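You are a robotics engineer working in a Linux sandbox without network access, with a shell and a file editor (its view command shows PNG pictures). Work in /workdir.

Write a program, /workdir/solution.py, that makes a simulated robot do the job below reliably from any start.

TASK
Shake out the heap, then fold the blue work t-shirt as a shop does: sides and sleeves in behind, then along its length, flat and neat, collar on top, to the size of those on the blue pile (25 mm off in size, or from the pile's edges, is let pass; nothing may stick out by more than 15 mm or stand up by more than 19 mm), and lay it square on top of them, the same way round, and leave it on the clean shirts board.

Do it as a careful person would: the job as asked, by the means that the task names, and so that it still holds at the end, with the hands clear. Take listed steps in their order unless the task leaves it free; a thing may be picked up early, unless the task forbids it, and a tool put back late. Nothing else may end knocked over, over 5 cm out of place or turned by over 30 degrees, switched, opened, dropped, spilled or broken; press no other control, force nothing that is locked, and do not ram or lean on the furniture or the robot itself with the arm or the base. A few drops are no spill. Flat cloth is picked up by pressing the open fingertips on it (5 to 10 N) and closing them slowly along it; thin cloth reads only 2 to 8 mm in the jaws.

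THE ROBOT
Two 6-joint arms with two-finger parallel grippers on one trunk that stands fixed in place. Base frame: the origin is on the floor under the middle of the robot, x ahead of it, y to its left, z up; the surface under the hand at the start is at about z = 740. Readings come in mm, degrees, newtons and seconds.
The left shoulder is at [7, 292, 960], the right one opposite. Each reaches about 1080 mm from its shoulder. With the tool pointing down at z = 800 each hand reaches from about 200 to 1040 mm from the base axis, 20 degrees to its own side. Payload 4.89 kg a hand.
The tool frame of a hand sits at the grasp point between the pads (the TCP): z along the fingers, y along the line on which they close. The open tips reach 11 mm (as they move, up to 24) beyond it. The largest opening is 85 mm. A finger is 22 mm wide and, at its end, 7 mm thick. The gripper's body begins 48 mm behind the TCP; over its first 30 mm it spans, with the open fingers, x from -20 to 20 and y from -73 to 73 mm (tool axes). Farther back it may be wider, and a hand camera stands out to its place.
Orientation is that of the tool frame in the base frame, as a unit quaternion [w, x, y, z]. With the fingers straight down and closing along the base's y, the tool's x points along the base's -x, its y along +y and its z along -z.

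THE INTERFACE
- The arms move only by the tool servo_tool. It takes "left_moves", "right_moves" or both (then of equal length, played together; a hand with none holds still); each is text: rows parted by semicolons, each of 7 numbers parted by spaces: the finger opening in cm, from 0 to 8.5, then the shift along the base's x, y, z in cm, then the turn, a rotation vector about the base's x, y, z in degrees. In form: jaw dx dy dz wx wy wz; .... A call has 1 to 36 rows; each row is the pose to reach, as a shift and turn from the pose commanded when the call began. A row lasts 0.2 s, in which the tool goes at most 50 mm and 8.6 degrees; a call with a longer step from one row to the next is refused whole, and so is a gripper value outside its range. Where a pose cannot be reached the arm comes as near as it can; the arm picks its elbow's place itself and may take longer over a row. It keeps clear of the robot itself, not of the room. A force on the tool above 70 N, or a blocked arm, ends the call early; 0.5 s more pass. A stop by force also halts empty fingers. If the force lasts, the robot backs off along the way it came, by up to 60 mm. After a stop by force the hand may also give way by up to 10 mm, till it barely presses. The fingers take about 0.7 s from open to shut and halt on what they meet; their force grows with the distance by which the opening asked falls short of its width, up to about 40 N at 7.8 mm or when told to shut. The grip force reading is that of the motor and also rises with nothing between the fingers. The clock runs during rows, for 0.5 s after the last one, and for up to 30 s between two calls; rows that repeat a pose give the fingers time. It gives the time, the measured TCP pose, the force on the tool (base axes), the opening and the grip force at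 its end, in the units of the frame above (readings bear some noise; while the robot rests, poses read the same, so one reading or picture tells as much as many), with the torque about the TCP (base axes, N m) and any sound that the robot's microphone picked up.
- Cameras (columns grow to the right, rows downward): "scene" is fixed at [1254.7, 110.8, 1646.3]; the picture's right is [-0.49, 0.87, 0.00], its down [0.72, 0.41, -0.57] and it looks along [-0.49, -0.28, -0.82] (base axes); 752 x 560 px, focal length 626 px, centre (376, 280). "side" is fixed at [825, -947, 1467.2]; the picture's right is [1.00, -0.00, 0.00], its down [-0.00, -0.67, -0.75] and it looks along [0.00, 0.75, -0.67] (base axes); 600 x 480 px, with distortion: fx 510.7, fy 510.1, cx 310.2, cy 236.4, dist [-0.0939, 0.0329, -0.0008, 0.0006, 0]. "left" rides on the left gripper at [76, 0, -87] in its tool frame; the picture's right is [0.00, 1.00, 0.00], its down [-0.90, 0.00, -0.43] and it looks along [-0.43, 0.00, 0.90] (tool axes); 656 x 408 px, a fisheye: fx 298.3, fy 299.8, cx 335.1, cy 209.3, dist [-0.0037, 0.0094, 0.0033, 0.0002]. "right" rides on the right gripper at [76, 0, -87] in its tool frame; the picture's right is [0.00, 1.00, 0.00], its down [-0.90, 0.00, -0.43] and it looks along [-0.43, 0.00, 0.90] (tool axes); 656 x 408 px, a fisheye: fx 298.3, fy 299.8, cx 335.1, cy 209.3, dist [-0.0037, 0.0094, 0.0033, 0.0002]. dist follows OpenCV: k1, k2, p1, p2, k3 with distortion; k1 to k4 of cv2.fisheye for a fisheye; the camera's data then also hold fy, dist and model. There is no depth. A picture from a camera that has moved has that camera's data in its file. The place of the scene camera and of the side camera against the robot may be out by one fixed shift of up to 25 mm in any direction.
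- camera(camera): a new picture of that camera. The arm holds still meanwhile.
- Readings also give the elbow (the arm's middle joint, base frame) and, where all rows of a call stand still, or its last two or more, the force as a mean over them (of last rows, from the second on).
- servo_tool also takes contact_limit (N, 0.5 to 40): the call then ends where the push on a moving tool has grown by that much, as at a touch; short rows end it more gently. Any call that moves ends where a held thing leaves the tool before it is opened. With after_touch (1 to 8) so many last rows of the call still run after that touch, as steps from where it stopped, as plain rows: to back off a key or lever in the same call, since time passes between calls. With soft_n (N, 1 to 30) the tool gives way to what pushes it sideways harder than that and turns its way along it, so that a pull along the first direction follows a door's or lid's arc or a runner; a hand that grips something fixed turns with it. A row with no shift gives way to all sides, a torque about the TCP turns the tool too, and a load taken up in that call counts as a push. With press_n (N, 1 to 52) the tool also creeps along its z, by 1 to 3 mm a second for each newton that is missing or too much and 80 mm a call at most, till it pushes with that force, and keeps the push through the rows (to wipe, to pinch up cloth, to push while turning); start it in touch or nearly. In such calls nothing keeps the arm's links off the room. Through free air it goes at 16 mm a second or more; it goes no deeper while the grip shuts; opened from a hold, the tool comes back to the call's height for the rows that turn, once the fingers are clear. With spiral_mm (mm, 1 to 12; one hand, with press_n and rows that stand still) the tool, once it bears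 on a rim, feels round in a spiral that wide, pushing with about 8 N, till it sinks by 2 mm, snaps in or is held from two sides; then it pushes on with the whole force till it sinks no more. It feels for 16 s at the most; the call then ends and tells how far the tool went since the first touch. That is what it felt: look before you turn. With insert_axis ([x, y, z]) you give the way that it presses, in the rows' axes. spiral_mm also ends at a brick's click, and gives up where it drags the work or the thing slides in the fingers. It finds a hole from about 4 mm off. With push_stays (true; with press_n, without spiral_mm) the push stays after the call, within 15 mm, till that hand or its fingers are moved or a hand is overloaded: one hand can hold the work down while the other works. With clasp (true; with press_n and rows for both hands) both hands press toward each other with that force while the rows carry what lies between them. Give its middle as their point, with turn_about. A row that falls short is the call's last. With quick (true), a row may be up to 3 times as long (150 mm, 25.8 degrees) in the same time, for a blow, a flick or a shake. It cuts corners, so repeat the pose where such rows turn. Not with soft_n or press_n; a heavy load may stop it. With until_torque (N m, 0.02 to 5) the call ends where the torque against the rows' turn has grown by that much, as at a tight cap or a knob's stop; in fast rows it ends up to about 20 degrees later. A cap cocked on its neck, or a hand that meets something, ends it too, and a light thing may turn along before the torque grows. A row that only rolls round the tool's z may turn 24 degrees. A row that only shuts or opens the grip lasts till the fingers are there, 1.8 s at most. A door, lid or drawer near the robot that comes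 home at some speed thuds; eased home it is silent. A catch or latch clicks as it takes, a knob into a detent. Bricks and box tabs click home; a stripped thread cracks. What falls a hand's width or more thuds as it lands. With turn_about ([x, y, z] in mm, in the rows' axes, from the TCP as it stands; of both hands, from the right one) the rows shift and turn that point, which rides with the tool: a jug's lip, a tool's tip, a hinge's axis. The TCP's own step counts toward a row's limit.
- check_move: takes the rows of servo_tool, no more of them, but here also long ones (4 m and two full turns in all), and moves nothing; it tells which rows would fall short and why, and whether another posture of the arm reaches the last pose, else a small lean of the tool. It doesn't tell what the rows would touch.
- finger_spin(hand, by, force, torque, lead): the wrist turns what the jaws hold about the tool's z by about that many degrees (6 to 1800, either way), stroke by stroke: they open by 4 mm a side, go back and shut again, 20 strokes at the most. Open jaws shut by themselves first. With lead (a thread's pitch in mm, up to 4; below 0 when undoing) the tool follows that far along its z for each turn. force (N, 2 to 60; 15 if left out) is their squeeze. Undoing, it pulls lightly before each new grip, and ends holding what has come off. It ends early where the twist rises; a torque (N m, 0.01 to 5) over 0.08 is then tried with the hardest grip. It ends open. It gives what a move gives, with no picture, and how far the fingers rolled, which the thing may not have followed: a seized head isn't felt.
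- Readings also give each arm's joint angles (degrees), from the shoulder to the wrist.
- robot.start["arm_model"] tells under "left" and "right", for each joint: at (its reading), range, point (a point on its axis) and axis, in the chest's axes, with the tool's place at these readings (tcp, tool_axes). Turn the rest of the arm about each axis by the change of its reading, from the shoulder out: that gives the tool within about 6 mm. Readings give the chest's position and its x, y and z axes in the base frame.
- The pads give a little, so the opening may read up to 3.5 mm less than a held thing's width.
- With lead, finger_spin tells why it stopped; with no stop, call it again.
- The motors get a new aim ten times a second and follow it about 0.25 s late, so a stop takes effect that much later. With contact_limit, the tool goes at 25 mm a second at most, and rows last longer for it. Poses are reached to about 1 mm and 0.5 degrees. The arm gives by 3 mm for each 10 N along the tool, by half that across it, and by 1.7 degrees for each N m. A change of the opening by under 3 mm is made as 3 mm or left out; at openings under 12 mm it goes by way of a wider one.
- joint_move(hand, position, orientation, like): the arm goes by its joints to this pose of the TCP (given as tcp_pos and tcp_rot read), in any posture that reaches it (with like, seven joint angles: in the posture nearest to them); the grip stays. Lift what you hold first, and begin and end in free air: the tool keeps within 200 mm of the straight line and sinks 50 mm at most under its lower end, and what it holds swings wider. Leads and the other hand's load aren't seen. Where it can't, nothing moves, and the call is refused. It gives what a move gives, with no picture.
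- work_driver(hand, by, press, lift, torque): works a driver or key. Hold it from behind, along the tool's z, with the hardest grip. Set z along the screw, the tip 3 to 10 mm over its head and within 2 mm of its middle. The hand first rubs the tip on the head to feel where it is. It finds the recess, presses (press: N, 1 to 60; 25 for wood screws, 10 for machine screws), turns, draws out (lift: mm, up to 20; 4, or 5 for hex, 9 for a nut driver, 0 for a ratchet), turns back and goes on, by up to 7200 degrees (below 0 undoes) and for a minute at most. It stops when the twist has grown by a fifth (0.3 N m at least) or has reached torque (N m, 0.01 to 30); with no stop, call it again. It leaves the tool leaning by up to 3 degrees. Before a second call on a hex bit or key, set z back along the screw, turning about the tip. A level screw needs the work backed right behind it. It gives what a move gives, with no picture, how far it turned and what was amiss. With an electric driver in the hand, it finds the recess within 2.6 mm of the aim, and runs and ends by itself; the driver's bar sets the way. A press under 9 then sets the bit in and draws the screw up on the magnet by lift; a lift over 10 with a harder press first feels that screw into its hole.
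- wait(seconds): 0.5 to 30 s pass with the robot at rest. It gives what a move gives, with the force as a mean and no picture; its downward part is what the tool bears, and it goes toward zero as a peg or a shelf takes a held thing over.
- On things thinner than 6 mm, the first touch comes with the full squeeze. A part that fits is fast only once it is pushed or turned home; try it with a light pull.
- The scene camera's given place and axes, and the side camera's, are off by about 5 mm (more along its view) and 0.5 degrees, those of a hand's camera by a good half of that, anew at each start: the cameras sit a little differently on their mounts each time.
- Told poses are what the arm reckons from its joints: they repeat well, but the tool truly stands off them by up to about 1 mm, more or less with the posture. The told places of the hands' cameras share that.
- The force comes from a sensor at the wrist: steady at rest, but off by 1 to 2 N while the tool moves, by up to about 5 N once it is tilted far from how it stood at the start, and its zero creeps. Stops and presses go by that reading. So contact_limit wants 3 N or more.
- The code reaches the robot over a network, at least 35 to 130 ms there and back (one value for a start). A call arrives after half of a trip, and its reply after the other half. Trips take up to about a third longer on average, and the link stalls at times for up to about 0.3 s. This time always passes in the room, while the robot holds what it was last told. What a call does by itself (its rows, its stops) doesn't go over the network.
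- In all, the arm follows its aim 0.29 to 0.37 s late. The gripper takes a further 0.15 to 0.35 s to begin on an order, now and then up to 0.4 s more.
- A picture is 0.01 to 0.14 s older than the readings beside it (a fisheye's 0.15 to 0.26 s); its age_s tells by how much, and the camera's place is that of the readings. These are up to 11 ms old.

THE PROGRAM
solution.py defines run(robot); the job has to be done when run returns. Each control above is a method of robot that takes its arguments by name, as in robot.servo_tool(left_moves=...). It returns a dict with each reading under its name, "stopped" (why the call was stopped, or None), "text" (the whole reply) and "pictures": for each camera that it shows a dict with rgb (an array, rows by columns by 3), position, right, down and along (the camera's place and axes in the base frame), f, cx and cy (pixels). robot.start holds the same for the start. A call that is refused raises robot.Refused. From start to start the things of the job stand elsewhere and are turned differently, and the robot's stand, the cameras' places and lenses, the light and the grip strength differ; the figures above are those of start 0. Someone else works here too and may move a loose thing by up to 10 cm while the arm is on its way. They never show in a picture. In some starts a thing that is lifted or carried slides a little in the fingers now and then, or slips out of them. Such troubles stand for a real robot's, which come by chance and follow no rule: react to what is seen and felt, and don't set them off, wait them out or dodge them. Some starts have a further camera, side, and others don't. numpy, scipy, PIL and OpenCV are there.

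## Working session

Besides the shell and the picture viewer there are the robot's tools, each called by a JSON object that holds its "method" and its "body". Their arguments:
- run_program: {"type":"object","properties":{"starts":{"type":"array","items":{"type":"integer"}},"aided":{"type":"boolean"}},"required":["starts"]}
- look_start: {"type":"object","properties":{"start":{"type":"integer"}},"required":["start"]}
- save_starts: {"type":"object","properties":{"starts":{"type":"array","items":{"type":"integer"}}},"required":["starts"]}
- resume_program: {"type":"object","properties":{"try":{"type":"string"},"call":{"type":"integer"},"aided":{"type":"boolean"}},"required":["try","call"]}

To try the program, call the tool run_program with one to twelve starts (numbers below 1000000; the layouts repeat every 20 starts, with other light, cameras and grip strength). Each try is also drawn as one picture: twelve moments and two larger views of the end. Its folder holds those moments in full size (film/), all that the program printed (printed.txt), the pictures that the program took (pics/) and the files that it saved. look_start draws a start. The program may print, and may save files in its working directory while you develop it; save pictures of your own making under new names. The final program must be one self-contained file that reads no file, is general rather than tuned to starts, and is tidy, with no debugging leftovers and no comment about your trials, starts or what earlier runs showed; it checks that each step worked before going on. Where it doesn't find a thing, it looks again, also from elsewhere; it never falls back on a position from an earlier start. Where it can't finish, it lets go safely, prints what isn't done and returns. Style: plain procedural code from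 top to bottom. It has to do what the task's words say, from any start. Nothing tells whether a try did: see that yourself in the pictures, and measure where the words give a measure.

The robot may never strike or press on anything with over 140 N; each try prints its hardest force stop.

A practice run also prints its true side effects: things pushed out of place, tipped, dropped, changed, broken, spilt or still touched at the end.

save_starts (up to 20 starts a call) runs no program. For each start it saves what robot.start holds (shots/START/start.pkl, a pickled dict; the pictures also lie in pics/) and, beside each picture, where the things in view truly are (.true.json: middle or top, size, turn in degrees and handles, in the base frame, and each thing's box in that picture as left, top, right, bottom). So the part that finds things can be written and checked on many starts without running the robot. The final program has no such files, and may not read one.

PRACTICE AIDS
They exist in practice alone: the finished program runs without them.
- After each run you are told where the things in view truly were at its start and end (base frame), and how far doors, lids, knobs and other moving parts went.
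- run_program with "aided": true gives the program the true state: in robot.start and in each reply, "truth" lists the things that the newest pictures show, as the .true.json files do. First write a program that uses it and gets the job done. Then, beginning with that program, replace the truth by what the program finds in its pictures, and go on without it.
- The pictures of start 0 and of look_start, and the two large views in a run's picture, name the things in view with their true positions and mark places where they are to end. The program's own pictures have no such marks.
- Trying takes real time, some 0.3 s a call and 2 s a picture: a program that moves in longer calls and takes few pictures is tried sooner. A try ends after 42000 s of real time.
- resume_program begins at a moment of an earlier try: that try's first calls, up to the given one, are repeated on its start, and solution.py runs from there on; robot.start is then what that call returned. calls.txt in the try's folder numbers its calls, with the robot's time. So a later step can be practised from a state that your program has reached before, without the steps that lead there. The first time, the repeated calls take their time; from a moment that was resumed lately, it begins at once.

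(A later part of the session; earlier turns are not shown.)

```bash
cd /workdir; sed -n 420,850p dev/prog.py
```

```text
                         / (blur((cloth.sum(axis=0) - 1).clip(0) * power, 5) + 0.1))
    heights = levels[np.argmax(agreement, axis=0)]
    parts = ndimage.label((np.max(agreement, axis=0) > 0.35)
                          & (ndimage.morphological_gradient(heights, 3) <= 4))[0]
    surface = parts == np.bincount(parts[parts > 0], minlength=2)[1:].argmax() + 1
    heights = ndimage.grey_opening(np.where(surface, heights, np.median(heights)), 7)
    chart(np.where(surface, heights, np.nan))  # DBG
    return (plane[surface], heights[surface]) if surface.mean() > 0.25 else None


def close_views(hand, middle, yaw, height):
    """Four pictures from this height above a folded shirt."""
    ahead = -SIDE[hand] * heading(yaw)
    pictures = []
    for along, across in ((15, -55), (15, 55), (-125, 55), (-125, -55)):
        place = middle + along * ahead + across * left_of(ahead)
        move(75, rest=2, **{hand: [spot(*place, height, azimuth(ahead), jaw=85)]})
        pictures.append(photo(hand))
    return pictures


def see_relief(hand, middle, yaw, size, levels):
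    """Measure a folded shirt's surface, from nearer by if the first pictures do not show it."""
    for height in (210, 170):
        found = relief(close_views(hand, middle, yaw, levels.mean() + height), middle, yaw, size, levels)
        if found:
            return found
    raise Unseen("the pictures do not show the cloth's height")


def over_table(y):
    """A waypoint from which a hand's camera overlooks the table at y."""
    return spot(S.edge + 20, y, 440, 0, (20, 0), 85)


def see_shirt(overhang=-3.0, **views):
    """Go to the hands' lookouts and return the shirt's patch and the colour map."""
    move(75, rest=2, **{hand: [over_table(y)] for hand, y in views.items()})
    for _ in range(2):
        maps = [colours(photo(hand)) for hand in views]
        nearer = np.abs(GRID[..., 1:] - vec(*views.values())).argmin(axis=-1)
        tone = np.where(nearer[..., None] == 0, maps[0], maps[-1])
        on_table = (GRID[..., 0] > S.edge + 3) | (GRID[..., 0] > S.edge - overhang) & (tone[..., 2] > 0.55)
        found = patches(cloth_in(tone) & on_table & (GRID[..., 1] > S.clear))
        if found:
            show(tone, found[0])  # DBG
            return found[0], tone
        move(75, rest=2, **{hand: [changed(over_table(y), 60 * Z)] for hand, y in views.items()})
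    raise Unseen("the shirt is not in sight")


def corner_of(patch, towards):
    """A place just inside a corner of the patch that lies far in this direction and is sharp."""
    points, rim = GRID[patch].astype(float), rim_of(patch)
    corner = rim[(rim @ towards - 500 * read(blur(np.float32(patch), 10), rim)).argmax()]
    place = corner + 22 * unit(points[np.linalg.norm(points - corner, axis=1) < 70].mean(axis=0) - corner)
    place[0] = max(place[0], S.edge + 28)
    mark(place)  # DBG
    return place


def lowest_in(picture, axis):
    """The lowest end of the cloth that hangs round the upright line through `axis`: where the
    camera's ray to it crosses the upright plane through that line."""
    eye = picture["position"]
    side = np.r_[left_of(unit(axis - eye[:2])), 0]
    rise, across = CELL * np.mgrid[-20:100, -70:71]
    points = np.r_[axis, eye[2]] + rise[..., None] * Z + across[..., None] * side
    tone = blur(relative(redraw(picture, points)), 0.8)
    cloth = (tone[..., 2] > 1.14 * tone[..., 0] + 0.008) & (tone[..., 0] < 0.4)
    found = [patch for patch in patches(cloth, 1200) if rise[patch].max() > 40]
    glance(tone, found)  # DBG
    if not found:
        return None
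    cloth = np.any(found, axis=0)
    band = cloth & (rise <= rise[cloth].min() + 22)
    parts = ndimage.label(band)[0]
    end = points[parts == parts[band][0]]
    return vec(*end[:, :2].mean(axis=0), end[:, 2].min())


def find_collar(patch):
    """Fit neck and shoulders to the left end of the patch's rim: the collar's middle and the way
    down the shirt. None if they fit no better than they would a straight edge."""
    across = np.linspace(-130, 130, 41)
    shape = np.c_[np.interp(np.abs(across), *OUTLINE.T), across]
    depth, rim = depth_map(patch), rim_of(patch)

    def misfit(middle, angle):
        return read(depth, middle[..., None, :] + shape @ axes_of(angle).T)

    def error(middle, angle):
        return np.minimum(np.abs(misfit(middle, angle)), 15).mean(axis=-1) + 15 * (middle[..., 1] < S.hem_y + 400)

    guesses = []
    for angle in range(-150, -27, 3):
        middles = np.vstack([rim - dip * heading(angle) for dip in (11, 14)])
        errors = error(middles, angle)
        guesses.append((errors.min(), *middles[errors.argmin()], angle))
    fits = [least_squares(lambda p: misfit(p[:2], p[2]), guess[1:], loss="soft_l1", diff_step=1e-3, max_nfev=15).x
            for guess in sorted(guesses)[:12]]
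    fit = min(fits, key=lambda p: error(p[:2], p[2]))
    note("collar", fit.round(), "error", round(error(fit[:2], fit[2]), 2))  # DBG
    mark(*(fit[:2] + shape @ axes_of(fit[2]).T), size=0)  # DBG
    if error(fit[:2], fit[2]) > 3.2 or heading(fit[2])[1] > -0.4:
        return None
    return SimpleNamespace(middle=fit[:2], axis=heading(fit[2]))


def near_side(axis):
    """The direction across the shirt that points to the robot."""
    return left_of(axis) * np.sign(axis[1])


def shoulder_grip(patch, collar, widest):
    """A grip just inside the near shoulder's edge, at most this far from the shirt's middle."""
    side = near_side(collar.axis)
    for across in np.arange(widest, 85, -10):
        down = np.interp(across, *OUTLINE.T) + np.arange(-45.0, 46)
        line = collar.middle + across * side + down[:, None] * collar.axis
        inside = read(np.float32(patch), np.vstack([line, line[-1] + 22 * side])) > 0.5
        place = line[inside[:-1].argmax()] + 18 * collar.axis
        if not inside[0] and inside[-2:].all() and place[0] > S.edge + 22:
            mark(place)  # DBG
            return place, azimuth(collar.axis)
    return None


def find_hem_corner(patch, collar):
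    """The near corner of the hem, with the directions along the hem and up the side."""
    middle, axis = collar.middle, collar.axis
    rim = rim_of(patch)
    corner = rim[(rim @ (axis + near_side(axis))).argmax()]
    if not 0.85 < np.linalg.norm(corner - middle) / SHIRT_LENGTH < 1.18:
        return None
    ahead = (rim - corner) @ (axis - near_side(axis))
    gap = np.linalg.norm(rim - corner, axis=1)
    lines = []
    for part in (ahead > 0, ahead < 0):
        points = rim[part & (gap > 30) & (gap < 150)]
        if len(points) < 15:
            return None
        dx, dy, x, y = cv2.fitLine(np.float32(points), cv2.DIST_HUBER, 0, 0.01, 0.01).ravel()
        lines.append((vec(x, y), vec(dx, dy) * np.sign(vec(dx, dy) @ (vec(x, y) - corner))))
    (on_hem, hem), (on_side, side) = lines
    if abs(hem @ side) > 0.5:
        return None
    meet = on_hem + hem * np.linalg.solve(np.c_[hem, -side], on_side - on_hem)[0]
    flaw = max(np.linalg.norm(meet - corner) - 10, 0) + abs(
        np.linalg.norm(meet - middle) - np.hypot(HALF_HEM, SHIRT_LENGTH)) / 2
    note("hem corner", corner.round(), meet.round(), "hem", round(azimuth(hem)), "side", round(azimuth(side)), "from collar", round(np.linalg.norm(meet - middle)), "flaw", round(flaw))  # DBG
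    mark(meet, meet + 100 * hem, meet + 100 * side)  # DBG
    return SimpleNamespace(seen=corner, place=meet, hem=hem, side=side, flaw=flaw)


def print_on(patch, tone):
    """The middle of the white print on the shirt's front, if it is in view."""
    white = (depth_map(patch) > 15) & (blueness(tone) < 0.1) & (tone[..., 0] > 0.9)
    return GRID[white].mean(axis=0) if area(white) > 400 else None


def lies_under(hand, place, az):
    """Whether cloth has stayed on the table at the place from which the hand has lifted some."""
    along, across = np.mgrid[-8:15:2, -5:26:2]
    points = place + along[..., None] * heading(az) - across[..., None] * left_of(heading(az))
    picture = photo(hand)
    tone = redraw({**picture, "rgb": relative(np.float32(picture["rgb"]))},
                  np.dstack([points, np.full(along.shape, TABLE)]))
    note("under", (blueness(tone) > 0.135).mean().round(2), np.percentile(blueness(tone), [10, 30, 50, 90]).round(2))  # DBG
    return np.mean(blueness(tone) > 0.135) > 0.72


def patch_on_wood(tone, start):
    """The blue patch that has the wooden board round it."""
    wood = (blueness(tone) < -0.12) & (tone[..., 0] > 0.8) & (GRID[..., 0] > start)
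    beside_wood = cv2.dilate(np.uint8(wood), np.ones((9, 9), np.uint8)) > 0
    found = patches(cloth_in(tone) & (GRID[..., 0] > start))
    touch = [np.count_nonzero(patch & beside_wood) for patch in found]
    return found[int(np.argmax(touch))] if found and max(touch) >= 30 else None


def box_of(patch, yaw):
    """Middle, heading (the one nearest to `yaw`), length and width of a patch's rectangle."""
    middle, size, angle = cv2.minAreaRect(np.float32(rim_of(patch)))
    quarters = round(wrap(yaw - angle) / 90)
    length, width = size[::-1] if quarters % 2 else size
    return SimpleNamespace(middle=vec(*middle), yaw=wrap(angle + 90 * quarters),
                           length=length + CELL / 2, width=width + CELL / 2)


def follow(patch, origin, axis, levels):
    """Slice a patch across at these distances from an origin. Returns the direction and offset of
    the line through the slices' middles, and their ends to the left and right of it."""
    points = GRID[patch] - origin
    for _ in range(3):
        slices = [points[np.abs(points @ axis - level) < 4] @ left_of(axis) for level in levels]
        if not all(map(len, slices)):
            raise Setback("a shirt's outline is too short")
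        left, right = vec(*map(np.max, slices)) + CELL / 2, vec(*map(np.min, slices)) - CELL / 2
        drift, offset = np.polyfit(levels, (left + right) / 2, 1)
        axis = unit(axis + drift * left_of(axis))
    return axis, offset, left, right


def pile_from_above(picture, height, length=None):
    """The rectangle of the pile's top at this height, headed towards its collar, and its print.
    It is measured from the fold end, for at the other one the shirt on the table may adjoin."""
    tone = colours(picture, height)
    near = np.linalg.norm(GRID - S.pile.middle, axis=-1) < 140
    found = [patch for patch in patches(cloth_in(tone) & (tone[..., 2] > 0.55), 60000)
             if patch[near].mean() > 0.45]
    if not found:
        return None
    patch = found[0]
    show(tone, patch)  # DBG
    box = box_of(patch & ((GRID - S.pile.middle) @ heading(S.pile.yaw) < 130), S.pile.yaw)
    end = box.middle - box.length / 2 * heading(box.yaw)
    axis, offset = follow(patch, end, heading(box.yaw), np.arange(45, 290, 10))[:2]
    along, across = ((GRID[patch] - end) @ axes_of(azimuth(axis))).T
    box.yaw, box.width = azimuth(axis), np.ptp(across) + 1
    box.length = length or np.ptp(along) + 1 + COLLAR_TIPS
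    box.middle = end + offset * left_of(axis) + (along.min() - 4 + box.length / 2) * axis
    box.picture, box.patch, box.print = picture, patch, print_on(patch, tone)
    note("pile", round(height), box.middle.round(1), round(box.yaw, 1), round(box.length), round(box.width), box.print)  # DBG
    return box


def see_pile(height, length=None):
    """Look down on the pile, if need be from a second place, and return its rectangle."""
    x, y = S.pile.middle
    for back, up in ((0, 0), (50, 70)):
        move(75, rest=2, left=[over_table(400)], right=[spot(min(x - 20, 900) - back, y - 45, 410 + up, 90, jaw=85)])
        box = pile_from_above(photo("right"), height, length)
        if box:
            return box
    raise Unseen("the pile is not in sight")


def find_edge(tone):
    """The x at which the table begins."""
    bare = (tone.min(axis=-1) > 0.6)[:, np.abs(GRID[0, :, 1]) < 450].mean(axis=1) > 0.4
    return float(GRID[bare.argmax(), 0, 0])


def survey():
    """Look the table over for its near edge and the pile; returns the picture."""
    for up in (0, 80):
        move(75, rest=2, left=[spot(560, 480, 440 + up, 0, (20, 0), 85)],
             right=[spot(560, -150, 460 + up, 0, (18, 0), 85)])
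        picture = photo("right")
        tone = colours(picture)
        S.edge = find_edge(tone)
        pile = patch_on_wood(tone, S.edge + 3)
        if pile is not None:
            show(tone, pile)  # DBG
            S.pile = box_of(pile, 0)
            return picture
    raise Unseen("the pile is not in sight")


def measure_pile():
    """Measure the pile: its height, its rectangle and the room that it leaves. The views of it
    from three sides also tell how the right camera sits on its mount."""
    overview = survey()
    pile = see_pile(35)
    pictures = [pile.picture, overview] + close_views("right", pile.middle, pile.yaw, 260)
    S.mount["right"] = mount_error(pictures[:2] + pictures[4:], pile.patch, 40)
    pictures = [corrected(picture, S.mount["right"]) for picture in pictures]
    region = pile.middle, pile.yaw, (240, 180), np.arange(0.0, 120, 2)
    level = np.median((relief(pictures[2:], *region) or see_relief("right", *region))[1])
    S.rim, S.top = level - 7, level + 8
    S.pile = pile_from_above(pictures[0], S.rim) or see_pile(S.rim)
    S.size = vec(S.pile.length, S.pile.width)
    S.clear = S.pile.middle[1] + np.abs(heading(S.pile.yaw)) @ BOARD / 2 + 14
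    S.hem_y = max(-90.0, S.clear + 30)
    S.outline = S.rim, np.zeros(3)
    note("edge", S.edge, "top", S.top, "clear", S.clear)  # DBG


# ---------------------------------------------------------------- shaking out

def radial(hand, place):
    return azimuth(place - BASE[hand][:2])


def grab_heap(patch):
    """Take a handful from the middle of the heap, deeper at each try; returns the hand."""
    depth = blur(depth_map(patch), 8)
    inner = GRID[depth > 0.6 * depth.max()]
    place = inner[(np.linalg.norm(inner - GRID[patch].mean(axis=0), axis=1)
                   + 2 * np.maximum(inner[:, 0] - S.edge - 350, 0)).argmin()]
    hand = "right" if np.linalg.norm(place - BASE["right"][:2]) < 990 else "left"
    place = place + 0.07 * (measured(hand)[0][:2] - (110, 0) - place)
    mark(place)  # DBG
    aside = {OTHER[hand]: [over_table(-500 * SIDE[hand])]}
    for height in (75, 45):
        move(70, **aside, **{hand: [spot(*place, up, radial(hand, place), jaw=40)
                                    for up in (180, height + 15, height)]})
        work_jaws({hand: [0] * 5})
        if holds(hand):
            return hand
    pinch(**{hand: (place, radial(hand, place), 50)})
    return hand


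def pinch_near_corner(patch):
    """Take a near corner: one of the hem with the right hand, or with the left one a sleeve's,
    which lies further from where the hem was laid down. Returns the hand."""
    towards, hem_reach = (180, 415) if holds("right") else ((220, 180, 140)[S.setbacks // 2 % 3], 520)
    place = corner_of(patch, heading(towards))
    hand = "left" if np.linalg.norm(place - (S.edge + 467, S.hem_y)) > hem_reach else "right"
    if np.linalg.norm(place - BASE[hand][:2]) > 1030:
        hand = OTHER[hand]
    if holds("right"):
        let_go("right", opening=85)
    move(75, **{hand: [over_table(place[1])], OTHER[hand]: [over_table(-560 * SIDE[hand] + 120)]})
    pinch(**{hand: (place, radial(hand, place), 50)})
    return hand


def hanging(hand, height):
    """A waypoint from which the shirt hangs over the table where the other hand gets at it."""
    return spot(S.edge + 60, 100 * SIDE[hand], height, -45 * SIDE[hand])


def facing(hand, place, angle, back, up):
    """A waypoint with the open hand level and pointing at this place, from the hand's own side."""
    az = -SIDE[hand] * angle
    return spot(*place[:2] - back * heading(az), place[2] - TABLE + up, az, 90 * heading(az), 85)


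def side_view(hand, place):
    """A waypoint from which the hand's camera sees this place from well to the side."""
    return changed(facing(hand, place, 48, 0, 50), (45, 200 * SIDE[hand], 0))


def sight(hand, axis):
    """The place of the hand's camera and the hanging shirt's lowest end as seen from there."""
    picture = photo(hand)
    return picture["position"], lowest_in(picture, axis)


def take_lowest(hand, drop):
    """Shake the shirt from the other hand, and take the end that then hangs lowest, expected
    `drop` below it. Returns the distance between the hands."""
    holder = OTHER[hand]
    top = hanging(holder, min(drop + 260, 930))
    end = vec(*top[:2], TABLE + top[2] - drop)
    move(65, **{holder: [top], hand: [changed(side_view(hand, end), (0, 70 * SIDE[hand], 0))]})
    shake([holder], 120)
    bite, depth = 22, 20
    for _ in range(6):
        lift = np.clip(TABLE + 190 - end[2], 0, 940 - top[2])
        top, end = changed(top, lift * Z), vec(*top[:2], max(end[2] + lift, TABLE + 150))
        move(60, rest=2, **{holder: [top], hand: [side_view(hand, end)]})
        first_eye, first = sight(hand, end[:2])
        if first is None or abs(first[2] - end[2] - 25) > 65:
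            end[2] = end[2] + 120 if first is None else first[2] - 15
            continue
        move(65, rest=2, **{hand: [facing(hand, first, 35, 170, 55)]})
        eye, second = sight(hand, first[:2])
        if second is None:
            continue
        share = np.linalg.solve(np.c_[second - eye, first_eye - first][:2], (first_eye - eye)[:2])[0]
        end = eye + np.clip(share, 0.6, 1.5) * (second - eye)
        end[2] = max(end[2], TABLE + 140)
        note("end", end.round(), "share", round(share, 2))  # DBG
        move(40, **{hand: [facing(hand, end, 35, back, bite) for back in (90, -depth)]})
        peek(hand)  # DBG
        work_jaws({hand: [0] * 5})
        if holds(hand):
            return np.linalg.norm(here(hand)[:3] - here(holder)[:3])
        move(**{hand: [changed(here(hand), jaw=85), facing(hand, end, 35, 170, 24)]})
        bite, depth = bite + 10, 70 - depth
    raise Setback("the shirt's lowest end could not be taken")


def hand_over(hand, length):
    """This hand raises its end of the shirt while the other lowers its own and lets go."""
    giver = OTHER[hand]
    ways = [changed(hanging(hand, 430), (0, -80 * SIDE[hand], 0)), hanging(hand, 640)]
    move(65, **{hand: ways, giver: [spot(S.edge + 60, way[1] + 0.63 * length * SIDE[giver], way[2] + up * length,
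                                         -60 * SIDE[giver]) for way, up in zip(ways, (0.55, -0.35))]})
    let_go(giver, opening=85, back=70)


def lay_down(span):
    """Stretch the shirt between the hands, shake it, draw it up over the table's edge and lower
    it. The hands end without tension between them, or it would jump when let go."""
    def both(*points):
        return {hand: [spot(S.edge + x + lead * (hand == "right"), S.hem_y + gap * (hand == "left"),
                            height, -90 * SIDE[hand]) for x, lead, gap, height in points] for hand in HANDS}

    ways = both((0, 0, span, 590))
    apart = 0.07 * abs(here("left")[2] - here("right")[2])
    for hand in HANDS:
        first = changed(here(hand), max(90 - here(hand)[2], 0) * Z)
        ways[hand][:0] = first, changed((first + ways[hand][0]) / 2, apart * SIDE[hand] * Y)
    move(60, **ways)
    shake(HANDS, 80)
    peek("scene")  # DBG
    tension = (S.last["right_wrist_force"][1] - S.last["left_wrist_force"][1]) / 2
    slack = span - np.clip(5 * (tension - 1), 0, 70)
    move(45, **both((-35, 0, span, 560), (-35, 0, span, 400), (220, 10, span, 220),
                    (420, 40, (span + slack) / 2, 100), (425, 42, slack, 30)))


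def shake_out(holder, drop):
    """Lift the shirt, which will hang about `drop` long, and pass it from hand to hand by its
    lowest end until it is held by opposite corners. Lay it down so; the right hand keeps hold."""
    S.looks = S.setbacks = 0
    move(70, **{hand: [changed(here(hand), 220 * (here(hand)[2] < 200) * Z)] for hand in HANDS})
    for least in (630, 630, 550, 0):
        length = take_lowest(OTHER[holder], drop)
        note("length", round(length))  # DBG
        if length > least and drop == DIAGONAL:
            break
        holder, drop = OTHER[holder], DIAGONAL
        hand_over(holder, length)
    lay_down(np.clip(length - 25, 300, 700))
    let_go("left")


def upend():
    """Shake the shirt with the held side nearly upright, so that nothing stays draped over it."""
    move(60, left=[changed(here("left"), 200 * Z), spot(S.edge + 70, 170, 880, -45)],
         right=[changed(here("right"), 60 * Z), spot(S.edge + 70, -15, 340, 90, (0, 60))])
    shake(HANDS, 100)
    peek("scene")  # DBG
```

```bash
cd /workdir; sed -n 850,1240p dev/prog.py
```

```text
def spread_further():
    """Look at the shirt and take the next step towards having it flat, front upward and with its
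    collar to the left. Once it is, returns the grips at both ends of its near fold line."""
    if holds("right"):
        patch, tone = see_shirt(left=S.hem_y + 470)
    else:
        patch, tone = see_shirt(left=S.hem_y + 540, right=S.hem_y + 110)
    S.looks += 1
    front = print_on(patch, tone) is not None
    collar = area(patch) > 195000 and S.looks < 8 and find_collar(patch)
    note("area", area(patch), "front", front, "looks", S.looks)  # DBG
    shoulder = collar and shoulder_grip(patch, collar, 190)
    corner = shoulder and not holds("right") and find_hem_corner(patch, collar)
    # It lies without twists only once it has been laid down from two flat pinches.
    if corner and front and S.looks > 2 and corner.flaw < 30 and area(patch) > 262000:
        half = S.size[1] / 2
        hem = corner.place + (HALF_HEM - half + TAPER / 2) * corner.hem + 18 * corner.side
        return shoulder_grip(patch, collar, half + 8) or shoulder, (hem, azimuth(left_of(corner.hem)))
    if shoulder and holds("right"):
        pinch(left=shoulder)
        if not front:
            upend()
        lay_down(580)
        let_go(*HANDS)
    elif corner:
        hem = np.maximum(corner.seen + 20 * (corner.hem + corner.side), (S.edge + 22, -np.inf))
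        pinch(left=shoulder, right=(hem, 90))
        lay_down(np.clip(np.linalg.norm(hem - shoulder[0]) + 14, 585, 630))
        let_go(*HANDS)
    elif holds("right") or area(patch) > 120000:
        shake_out(pinch_near_corner(patch), DIAGONAL)
    else:
        shake_out(grab_heap(patch), 470)
    return None


# ---------------------------------------------------------------- the board

def pile_pose():
    return vec(*S.pile.middle, S.pile.yaw)


def reaching(hand, yaw):
    """The way in which a hand may lean to reach further beside a board with this heading."""
    return heading(yaw - 60 * (hand == "left"))


def beside_board(hand, pose, ends, back, height, lean):
    """A waypoint with the shut fingers beside a long side of the board, or one of its `ends`,
    `back` short of the middle; `pose` is the pile's place and heading."""
    yaw = pose[2] - 90 * ends
    ahead, out = heading(yaw), SIDE[hand] * left_of(heading(yaw))
    place = pose[:2] + 8 * heading(pose[2]) - back * ahead + (BOARD[ends] / 2 + 27) * out
    return spot(*place, height + 0.08 * lean, yaw - 90 * SIDE[hand], lean * reaching(hand, yaw) - 12 * out)


def plan_shift(goal, ends):
    """As much of the board's way as one clasp allows: its end, where to clasp, and the leans."""
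    now = pile_pose()
    for most in (23, 30):
        for share in (1, 0.85, 0.7, 0.55, 0.4, 0.25):
            poses = np.linspace(now, now + share * (goal - now), 5)
            room = [(beside_board(hand, pose, ends, 0, 0, 0)[0] - S.edge - 28) / heading(pose[2] - 90 * ends)[0]
                    for pose in poses for hand in HANDS]
            back = min(BOARD[1 - ends] / 2 - 45, *room)
            leans = [[needed_lean(hand, changed(beside_board(hand, pose, ends, back, 40, 0), -16 * SIDE[hand] * Y),
                                  reaching(hand, pose[2] - 90 * ends), most)
                      for pose in poses] for hand in HANDS]
            if back > -100 and None not in leans[0] + leans[1]:
                return poses[-1], back, dict(zip(HANDS, map(max, leans)))
    raise Setback("the board is out of reach")


def clasp(width):
    """Close in on the board with both hands; returns whether they have it between them."""
    for _ in range(3):
        gap = np.linalg.norm((here("left") - here("right"))[:2]) - 22 - width
        send({hand: [(0,) * 7] * int(np.clip(gap / 5 + 4, 8, 24)) for hand in HANDS}, press_n=13, clasp=True)
        gap = np.linalg.norm((here("left") - here("right"))[:2]) - 22 - width
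        note("clasp gap", round(gap, 1))  # DBG
        if gap < 9:
            break
    return abs(gap) < 14


def shift_board(goal, ends, gap):
    """Clasp the board between both hands and slide it towards this pose, pile and all. The fingers
    come down with this further gap; returns whether they got past the shirts to the board."""
    goal, back, lean = plan_shift(goal, ends)
    now = pile_pose()
    note("shift", now.round(), goal.round(), ends, round(back), lean)  # DBG

    def beside(hand, height):
        out = SIDE[hand] * left_of(heading(now[2] - 90 * ends))
        return changed(beside_board(hand, now, ends, back, height, lean[hand]), np.r_[gap * out, 0])

    move(70, **{hand: [beside(hand, height) for height in (170, S.top + 24)] for hand in HANDS})
    send({hand: [(0, *(beside(hand, 2.7) - here(hand))[:3] * share, 0, 0, 0) for share in (0.5, 1)]
          for hand in HANDS}, contact_limit=8)
    held = max(here(hand)[2] for hand in HANDS) < 8.5 and clasp(BOARD[ends])
    if held:
        way = np.r_[(goal - now)[:2], 0, 0, 0, (goal - now)[2]]
        count = int(np.clip(np.hypot(np.linalg.norm(way[:2]) / 16, way[5] / 3.5), 8, 30))
        shares = (1 - np.cos(np.linspace(0, np.pi, count + 1)[1:])) / 2
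        pivot = np.r_[now[:2] - measured("right")[0][:2], 0]
        send({hand: [(0, *share * way) for share in shares] for hand in HANDS}, turn_about=pivot.tolist())
        S.pile.middle, S.pile.yaw = goal[:2], goal[2]
    out = np.r_[left_of(heading(S.pile.yaw - 90 * ends)), 0]
    move(**{hand: [changed(here(hand), (off + gap) * SIDE[hand] * out + up * Z)
                   for off, up in ((8, 1), (10, 25), (22, 170))] for hand in HANDS})
    return held


def nudge_board(distance):
    """Push the board from its fold end alone, so that no finger is in the way at the other."""
    ahead = np.r_[heading(S.pile.yaw), 0]
    way = beside_board("right", pile_pose(), 1, 0, 2.7, 0)
    move(70, right=[changed(way, up * Z) for up in (170, S.top + 12)])
    move(20, right=[way, changed(way, 16 * ahead), changed(way, (16 + distance) * ahead)])
    move(right=[changed(way, (distance + 4) * ahead + up * Z) for up in (1, 25, 170)])
    look_at_pile()


def note_outline(level):
    """Look at the shirts on the board, which has not moved: how their outline at this level lies
    against the pile's pose, so that it goes on telling where the board is."""
    box = see_pile(level, S.size[0])
    S.outline = level, np.r_[(box.middle - S.pile.middle) @ axes_of(S.pile.yaw), box.yaw - S.pile.yaw]
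    return box


def look_at_pile():
    level, offset = S.outline
    S.pile = see_pile(level, S.size[0])
    S.pile.yaw -= offset[2]
    S.pile.middle -= axes_of(S.pile.yaw) @ offset[:2]


def bring_board(goal, gap, within):
    """Slide the board until the pile stands at this pose, `within` so many mm and degrees. It is
    clasped by its sides while it points away from the robot, and by its ends while it lies across."""
    change = vec(S.edge + 208, -236, 60)
    across = goal[2] > change[2]
    for _ in range(9):
        miss = pile_pose() - goal
        if np.linalg.norm(miss[:2]) < within[0] and abs(miss[2]) < within[1]:
            return
        ends = S.pile.yaw > change[2] + (-5 if across else 4)
        if not shift_board(goal if ends == across else change, int(ends), gap):
            gap = min(gap + 20, 70)
        look_at_pile()
    raise Setback("the board did not slide into place")


# ---------------------------------------------------------------- folding

def take_fold_line(shoulder, hem):
    """Pinch the near fold line at both ends. At the hem front and back are loose: if the back
    stays on the table, it is pinched again from a wider opening. Returns that opening."""
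    grips = {"left": shoulder}
    for opening in (54, 68, 82):
        pinch(**grips, right=(*hem, opening))
        low, grips = here("right"), {}
        move(rest=3, right=[changed(low, 70 * Z)])
        if not lies_under("right", *hem) or opening > 80:
            return opening
        move(right=[changed(low, 5 * Z)])
        let_go("right")


def fold_sides(shoulder, hem):
    """Hang the shirt from one fold line, lay the far side down and fold back over it."""
    span = np.clip(np.linalg.norm(hem[0] - shoulder[0]) + 3, 620, 632)
    note("g span", round(np.linalg.norm(hem[0] - shoulder[0]) + 3))  # DBG
    taken = {"left": 0, "right": (take_fold_line(shoulder, hem) - PINCH) / 2}
    up, out = heading(LANE_YAW), heading(LANE_YAW - 90)
    collar = vec(S.edge + 172, FOLD_Y) + S.size[0] * up
    hang, lay = {}, {}
    for hand, down, width, spare in (("left", 54, S.size[1], 8), ("right", 54 + span, S.size[1] - TAPER, 0)):
        edge = collar - down * up - width / 2 * out
        points = [(far, height + spare - taken[hand], 0) for far, height in (
            (2 * width - 430, 300), (2 * width - 500, 530), (2 * width - 500, 504),
            (width + 33, width - 17), (width - 60, width - 60))]
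        points += [(32 + taken[hand], 36, 35), (14 + taken[hand], 16, 45)]
        ways = [spot(*edge + far * out, height, LANE_YAW - 90 - 90 * SIDE[hand], lean * out)
                for far, height, lean in points]
        ways[0][1] = (ways[0][1] + here(hand)[1]) / 2
        hang[hand], lay[hand] = [changed(here(hand), (80 - here(hand)[2]) * Z)] + ways[:2], ways[2:]
    move(48, rest=5, **hang)
    peek("scene", "side")  # DBG
    move(35, **lay)
    let_go(*HANDS, opening=24)


def measure_strip():
    """Check the shirt with its sides folded in. Returns the grips for the fold across it and
    the pose that the pile needs to have at its hem."""
    patch, tone = see_shirt(60, left=FOLD_Y + 230, right=FOLD_Y - 160)
    box, motif = box_of(patch, LANE_YAW), print_on(patch, tone)
    axis = -heading(box.yaw)
    middle = box.middle - (box.length / 2 - 6) * axis
    if motif is None or np.linalg.norm(motif - middle - 260 * axis) > 70 or abs(box.yaw - LANE_YAW) > 12:
        raise Setback("the shirt does not lie straight with its front up")
    length, width = S.size - (7, 0)
    levels = np.arange(55, SHIRT_LENGTH - 40, 15)
    axis, offset, far, near = follow(patch, middle, axis, levels)
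    side, down = left_of(axis), (GRID[patch] - middle) @ axis
    note("strip near", near.round().astype(int).tolist(), "far", far.round().astype(int).tolist(), "length", round(down.max()), "axis", round(azimuth(axis), 1))  # DBG
    fault("strip")  # DBG
    if np.abs(far - near - width + TAPER * levels / SHIRT_LENGTH).max() > 26:
        raise Setback("the sides are not folded in evenly")
    centre = middle + offset * side
    heights = see_relief("left", centre + 0.57 * length * axis, azimuth(-axis), (0.85 * length, width - 45),
                         np.arange(-6.0, 70, 2))[1]
    note("strip heights", np.percentile(heights, [10, 50, 99]))  # DBG
    if np.ptp(np.percentile(heights, (50, 99))) > 22:
        raise Setback("the sides do not lie flat behind")
    fold = middle + length * axis
    grips = {"left": fold + (np.interp(length, levels, far) - 22) * side,
             "right": fold + (np.interp(length, levels, near) + 27) * side}
    grips["right"][0] = max(grips["right"][0], S.edge + 26)
    place = centre + (down.max() + 46 + length / 2) * axis
    return SimpleNamespace(grips=grips, centre=centre + length * axis, axis=axis,
                           pile=vec(min(place[0], S.edge + 115), place[1], azimuth(-axis)))


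def fold_onto_pile(strip):
    """Pinch the shirt's edges at the fold and draw it along, so that the hem end rolls under the
    chest. Over the pile it is carried high and laid down, or it would drag the top shirt along."""
    az = azimuth(-strip.axis) - 90
    pinch(left=(strip.grips["left"], az, PINCH, -8), right=(strip.grips["right"], az + 19, PINCH, 20))
    end = S.pile.middle + axes_of(S.pile.yaw) @ (13 - S.size[0] / 2, -4)
    way = np.linalg.norm(end - strip.centre)
    paths = {hand: [] for hand in HANDS}
    for gone, height, toe, dodge in ((10, 40, 1, 3), (90, 115, 1, 22), (250, 120, 0.8, 16),
                                     (way - 180, S.top + 180, 0.3, 15), (way - 85, S.top + 90, 0, 14),
                                     (way - 45, S.top + 50, 0, 14), (way, S.top + 26, 0, 14)):
        share = gone / way
        angle = share * (S.pile.yaw - 91 - az)
        for hand, twist, lean in (("left", 0, -8 * toe * heading(az)),
                                  ("right", 19, 10 * toe * heading(az) - dodge * strip.axis)):
            arm = axes_of(angle) @ (strip.grips[hand] - strip.centre)
            place = strip.centre + share * (end - strip.centre) + arm
            paths[hand].append(spot(*place, height, az + twist + angle, lean))
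    move(35, **paths)
    peek("scene", "side")  # DBG
    let_go(*HANDS, opening=30)
    move(60, left=[changed(here("left"), 90 * Z), over_table(400)], right=[changed(here("right"), 90 * Z)])


def pat(points, heights):
    """Press the stacked shirt down where it stands highest, gently."""
    axes = axes_of(S.pile.yaw)
    high = (points[heights > heights.max() - 3] - S.pile.middle) @ axes
    peak = high[np.linalg.norm(high - np.median(high, axis=0), axis=1).argmin()]
    place = S.pile.middle + axes @ np.clip(peak, 30 - S.size / 2, S.size / 2 - 30)
    note("pat", peak.round())  # DBG
    move(70, right=[spot(*place, heights.max() + up, S.pile.yaw, jaw=24) for up in (94, 10)])
    send({"right": [(24, 0, 0, -down, 0, 0, 0) for down in (25, 50)]}, contact_limit=7)
    move(right=[changed(here("right"), 70 * Z)])


def check_stack():
    """Pat down what stands up, and measure the shirt against the pile under it."""
    pile = S.pile
    for pats in range(4):
        points, heights = see_relief("right", pile.middle, pile.yaw, S.size + 80, S.rim + np.arange(0.0, 90, 2))
        note("stack heights", np.percentile(heights, [10, 50, 90, 99, 100]), "rim", S.rim)  # DBG
        level = np.median(heights)
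        if pats == 3 or heights.max() - min(level, S.top + 20) < 12.5:
            break
        pat(points, heights)
    peek("scene")  # DBG
    stack = note_outline(level - 10)
    rim = (rim_of(stack.patch) - pile.middle) @ axes_of(pile.yaw)
    note("own", [[0]], "rim", rim.min(axis=0).round(), rim.max(axis=0).round(), "outline", S.outline[1].round(1))  # DBG
    fault("stack")  # DBG
    if level < S.rim + 17 or stack.print is None or (stack.print - pile.middle) @ heading(pile.yaw) > 0:
        raise Setback("the shirt does not lie on the pile with its front up")
    if heights.max() - level > 19:
        raise Setback("the shirt does not lie flat")
    if np.max(np.abs(rim) - S.size / 2) > 22:
        raise Setback("the shirt does not lie square on the pile")


# ---------------------------------------------------------------- the job

def put_down():
    """Lower what the hands still hold onto the table, let go and take them out of the way."""
    holding = [hand for hand in HANDS if holds(hand)]
    for hand in [hand for hand in HANDS if hand not in holding] + holding[1:]:
        if S.jaw[hand] < 85 or here(hand)[2] < 380:
            let_go(hand, opening=85, back=70)
        way = changed(here(hand), (0, 120 * SIDE[hand], max(200 - here(hand)[2], 0)))
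        if holding or here(hand)[2] < 380:
            move(60, **{hand: [way, over_table(60 + 500 * SIDE[hand])]})
    for hand in holding[:1]:
        way = changed(here(hand), max(420 - here(hand)[2], 0) * Z)
        move(60, **{hand: [way] + [spot(S.edge + x, 230, height, -45 * SIDE[hand])
                                   for x, height in ((130, max(way[2], 600)), (250, 330), (220, 120))]})
        let_go(hand, opening=85, back=70)
        move(60, **{hand: [over_table(60 + 300 * SIDE[hand])]})


def clear_away():
    """Put down what is held; if the arms cannot do that, the hands at least open."""
    try:
        put_down()
    except Setback:
        S.last = S.robot.servo_tool(left_moves="8.5 0 0 1 0 0 0", right_moves="8.5 0 0 1 0 0 0")
        S.jaw = dict.fromkeys(HANDS, 85.0)


def fold_lengthwise():
    """Go on until the shirt lies front upward with its sides folded in behind. When it slips out
    of one hand, it is shaken out anew from the other."""
    holders = []
    while S.last["t"] < PATIENCE:
        try:
            if holders:
                shake_out(holders.pop(), DIAGONAL)
            grips = spread_further()
            if grips:
                fold_sides(*grips)
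                return measure_strip()
        except Setback as setback:
            print(f"Another try: {setback}.")
            note("SETBACK", setback)  # DBG
            S.setbacks += 1
            holders = [hand for hand in HANDS if holds(hand) and isinstance(setback, Slip)]
            if not holders:
                clear_away()
    raise Setback("the shirt did not come to lie flat with its sides folded in")


def stack_shirt(strip):
    """Fold the shirt onto the pile. If that goes wrong and there is time, take it off again."""
    on_pile = False
    try:
        fold_onto_pile(strip)
        on_pile = True
        check_stack()
        return True
    except Setback as setback:
        if isinstance(setback, Unseen) or S.last["t"] > PATIENCE - 250:
            raise
        print(f"Another try: {setback}.")
        note("SETBACK", setback)  # DBG
    if on_pile:
        pinch(right=(S.pile.middle - 60 * heading(S.pile.yaw), S.pile.yaw - 90, PINCH, 0, S.top + 20))
    put_down()
    S.outline = S.rim, np.zeros(3)
    look_at_pile()
    return False


def run(robot):
    S.robot, S.last = robot, robot.start
    S.jaw, S.mount = dict.fromkeys(HANDS, 85.0), dict.fromkeys(HANDS, np.zeros(6))
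    S.edge, S.looks, S.setbacks = 590.0, 0, 0
    begin(robot)  # DBG
    try:
        measure_pile()
        done = False
        while not done:
            strip = fold_lengthwise()
            VAR['real'] = VAR.get('real', 1e9) + 1800  # DBG
            look_at_pile()
            home = pile_pose()
            try:
                bring_board(strip.pile, 0, (13, 3))
                nudge_board(24)
                done = stack_shirt(strip)
            finally:
                if any(map(holds, HANDS)):
                    clear_away()
                bring_board(home, 12, (18, 6))
        print("The shirt lies folded on the pile.")
    except Setback as setback:
        print(f"Not done: {setback}.")
        note("NOT DONE", setback)  # DBG
        clear_away()
```

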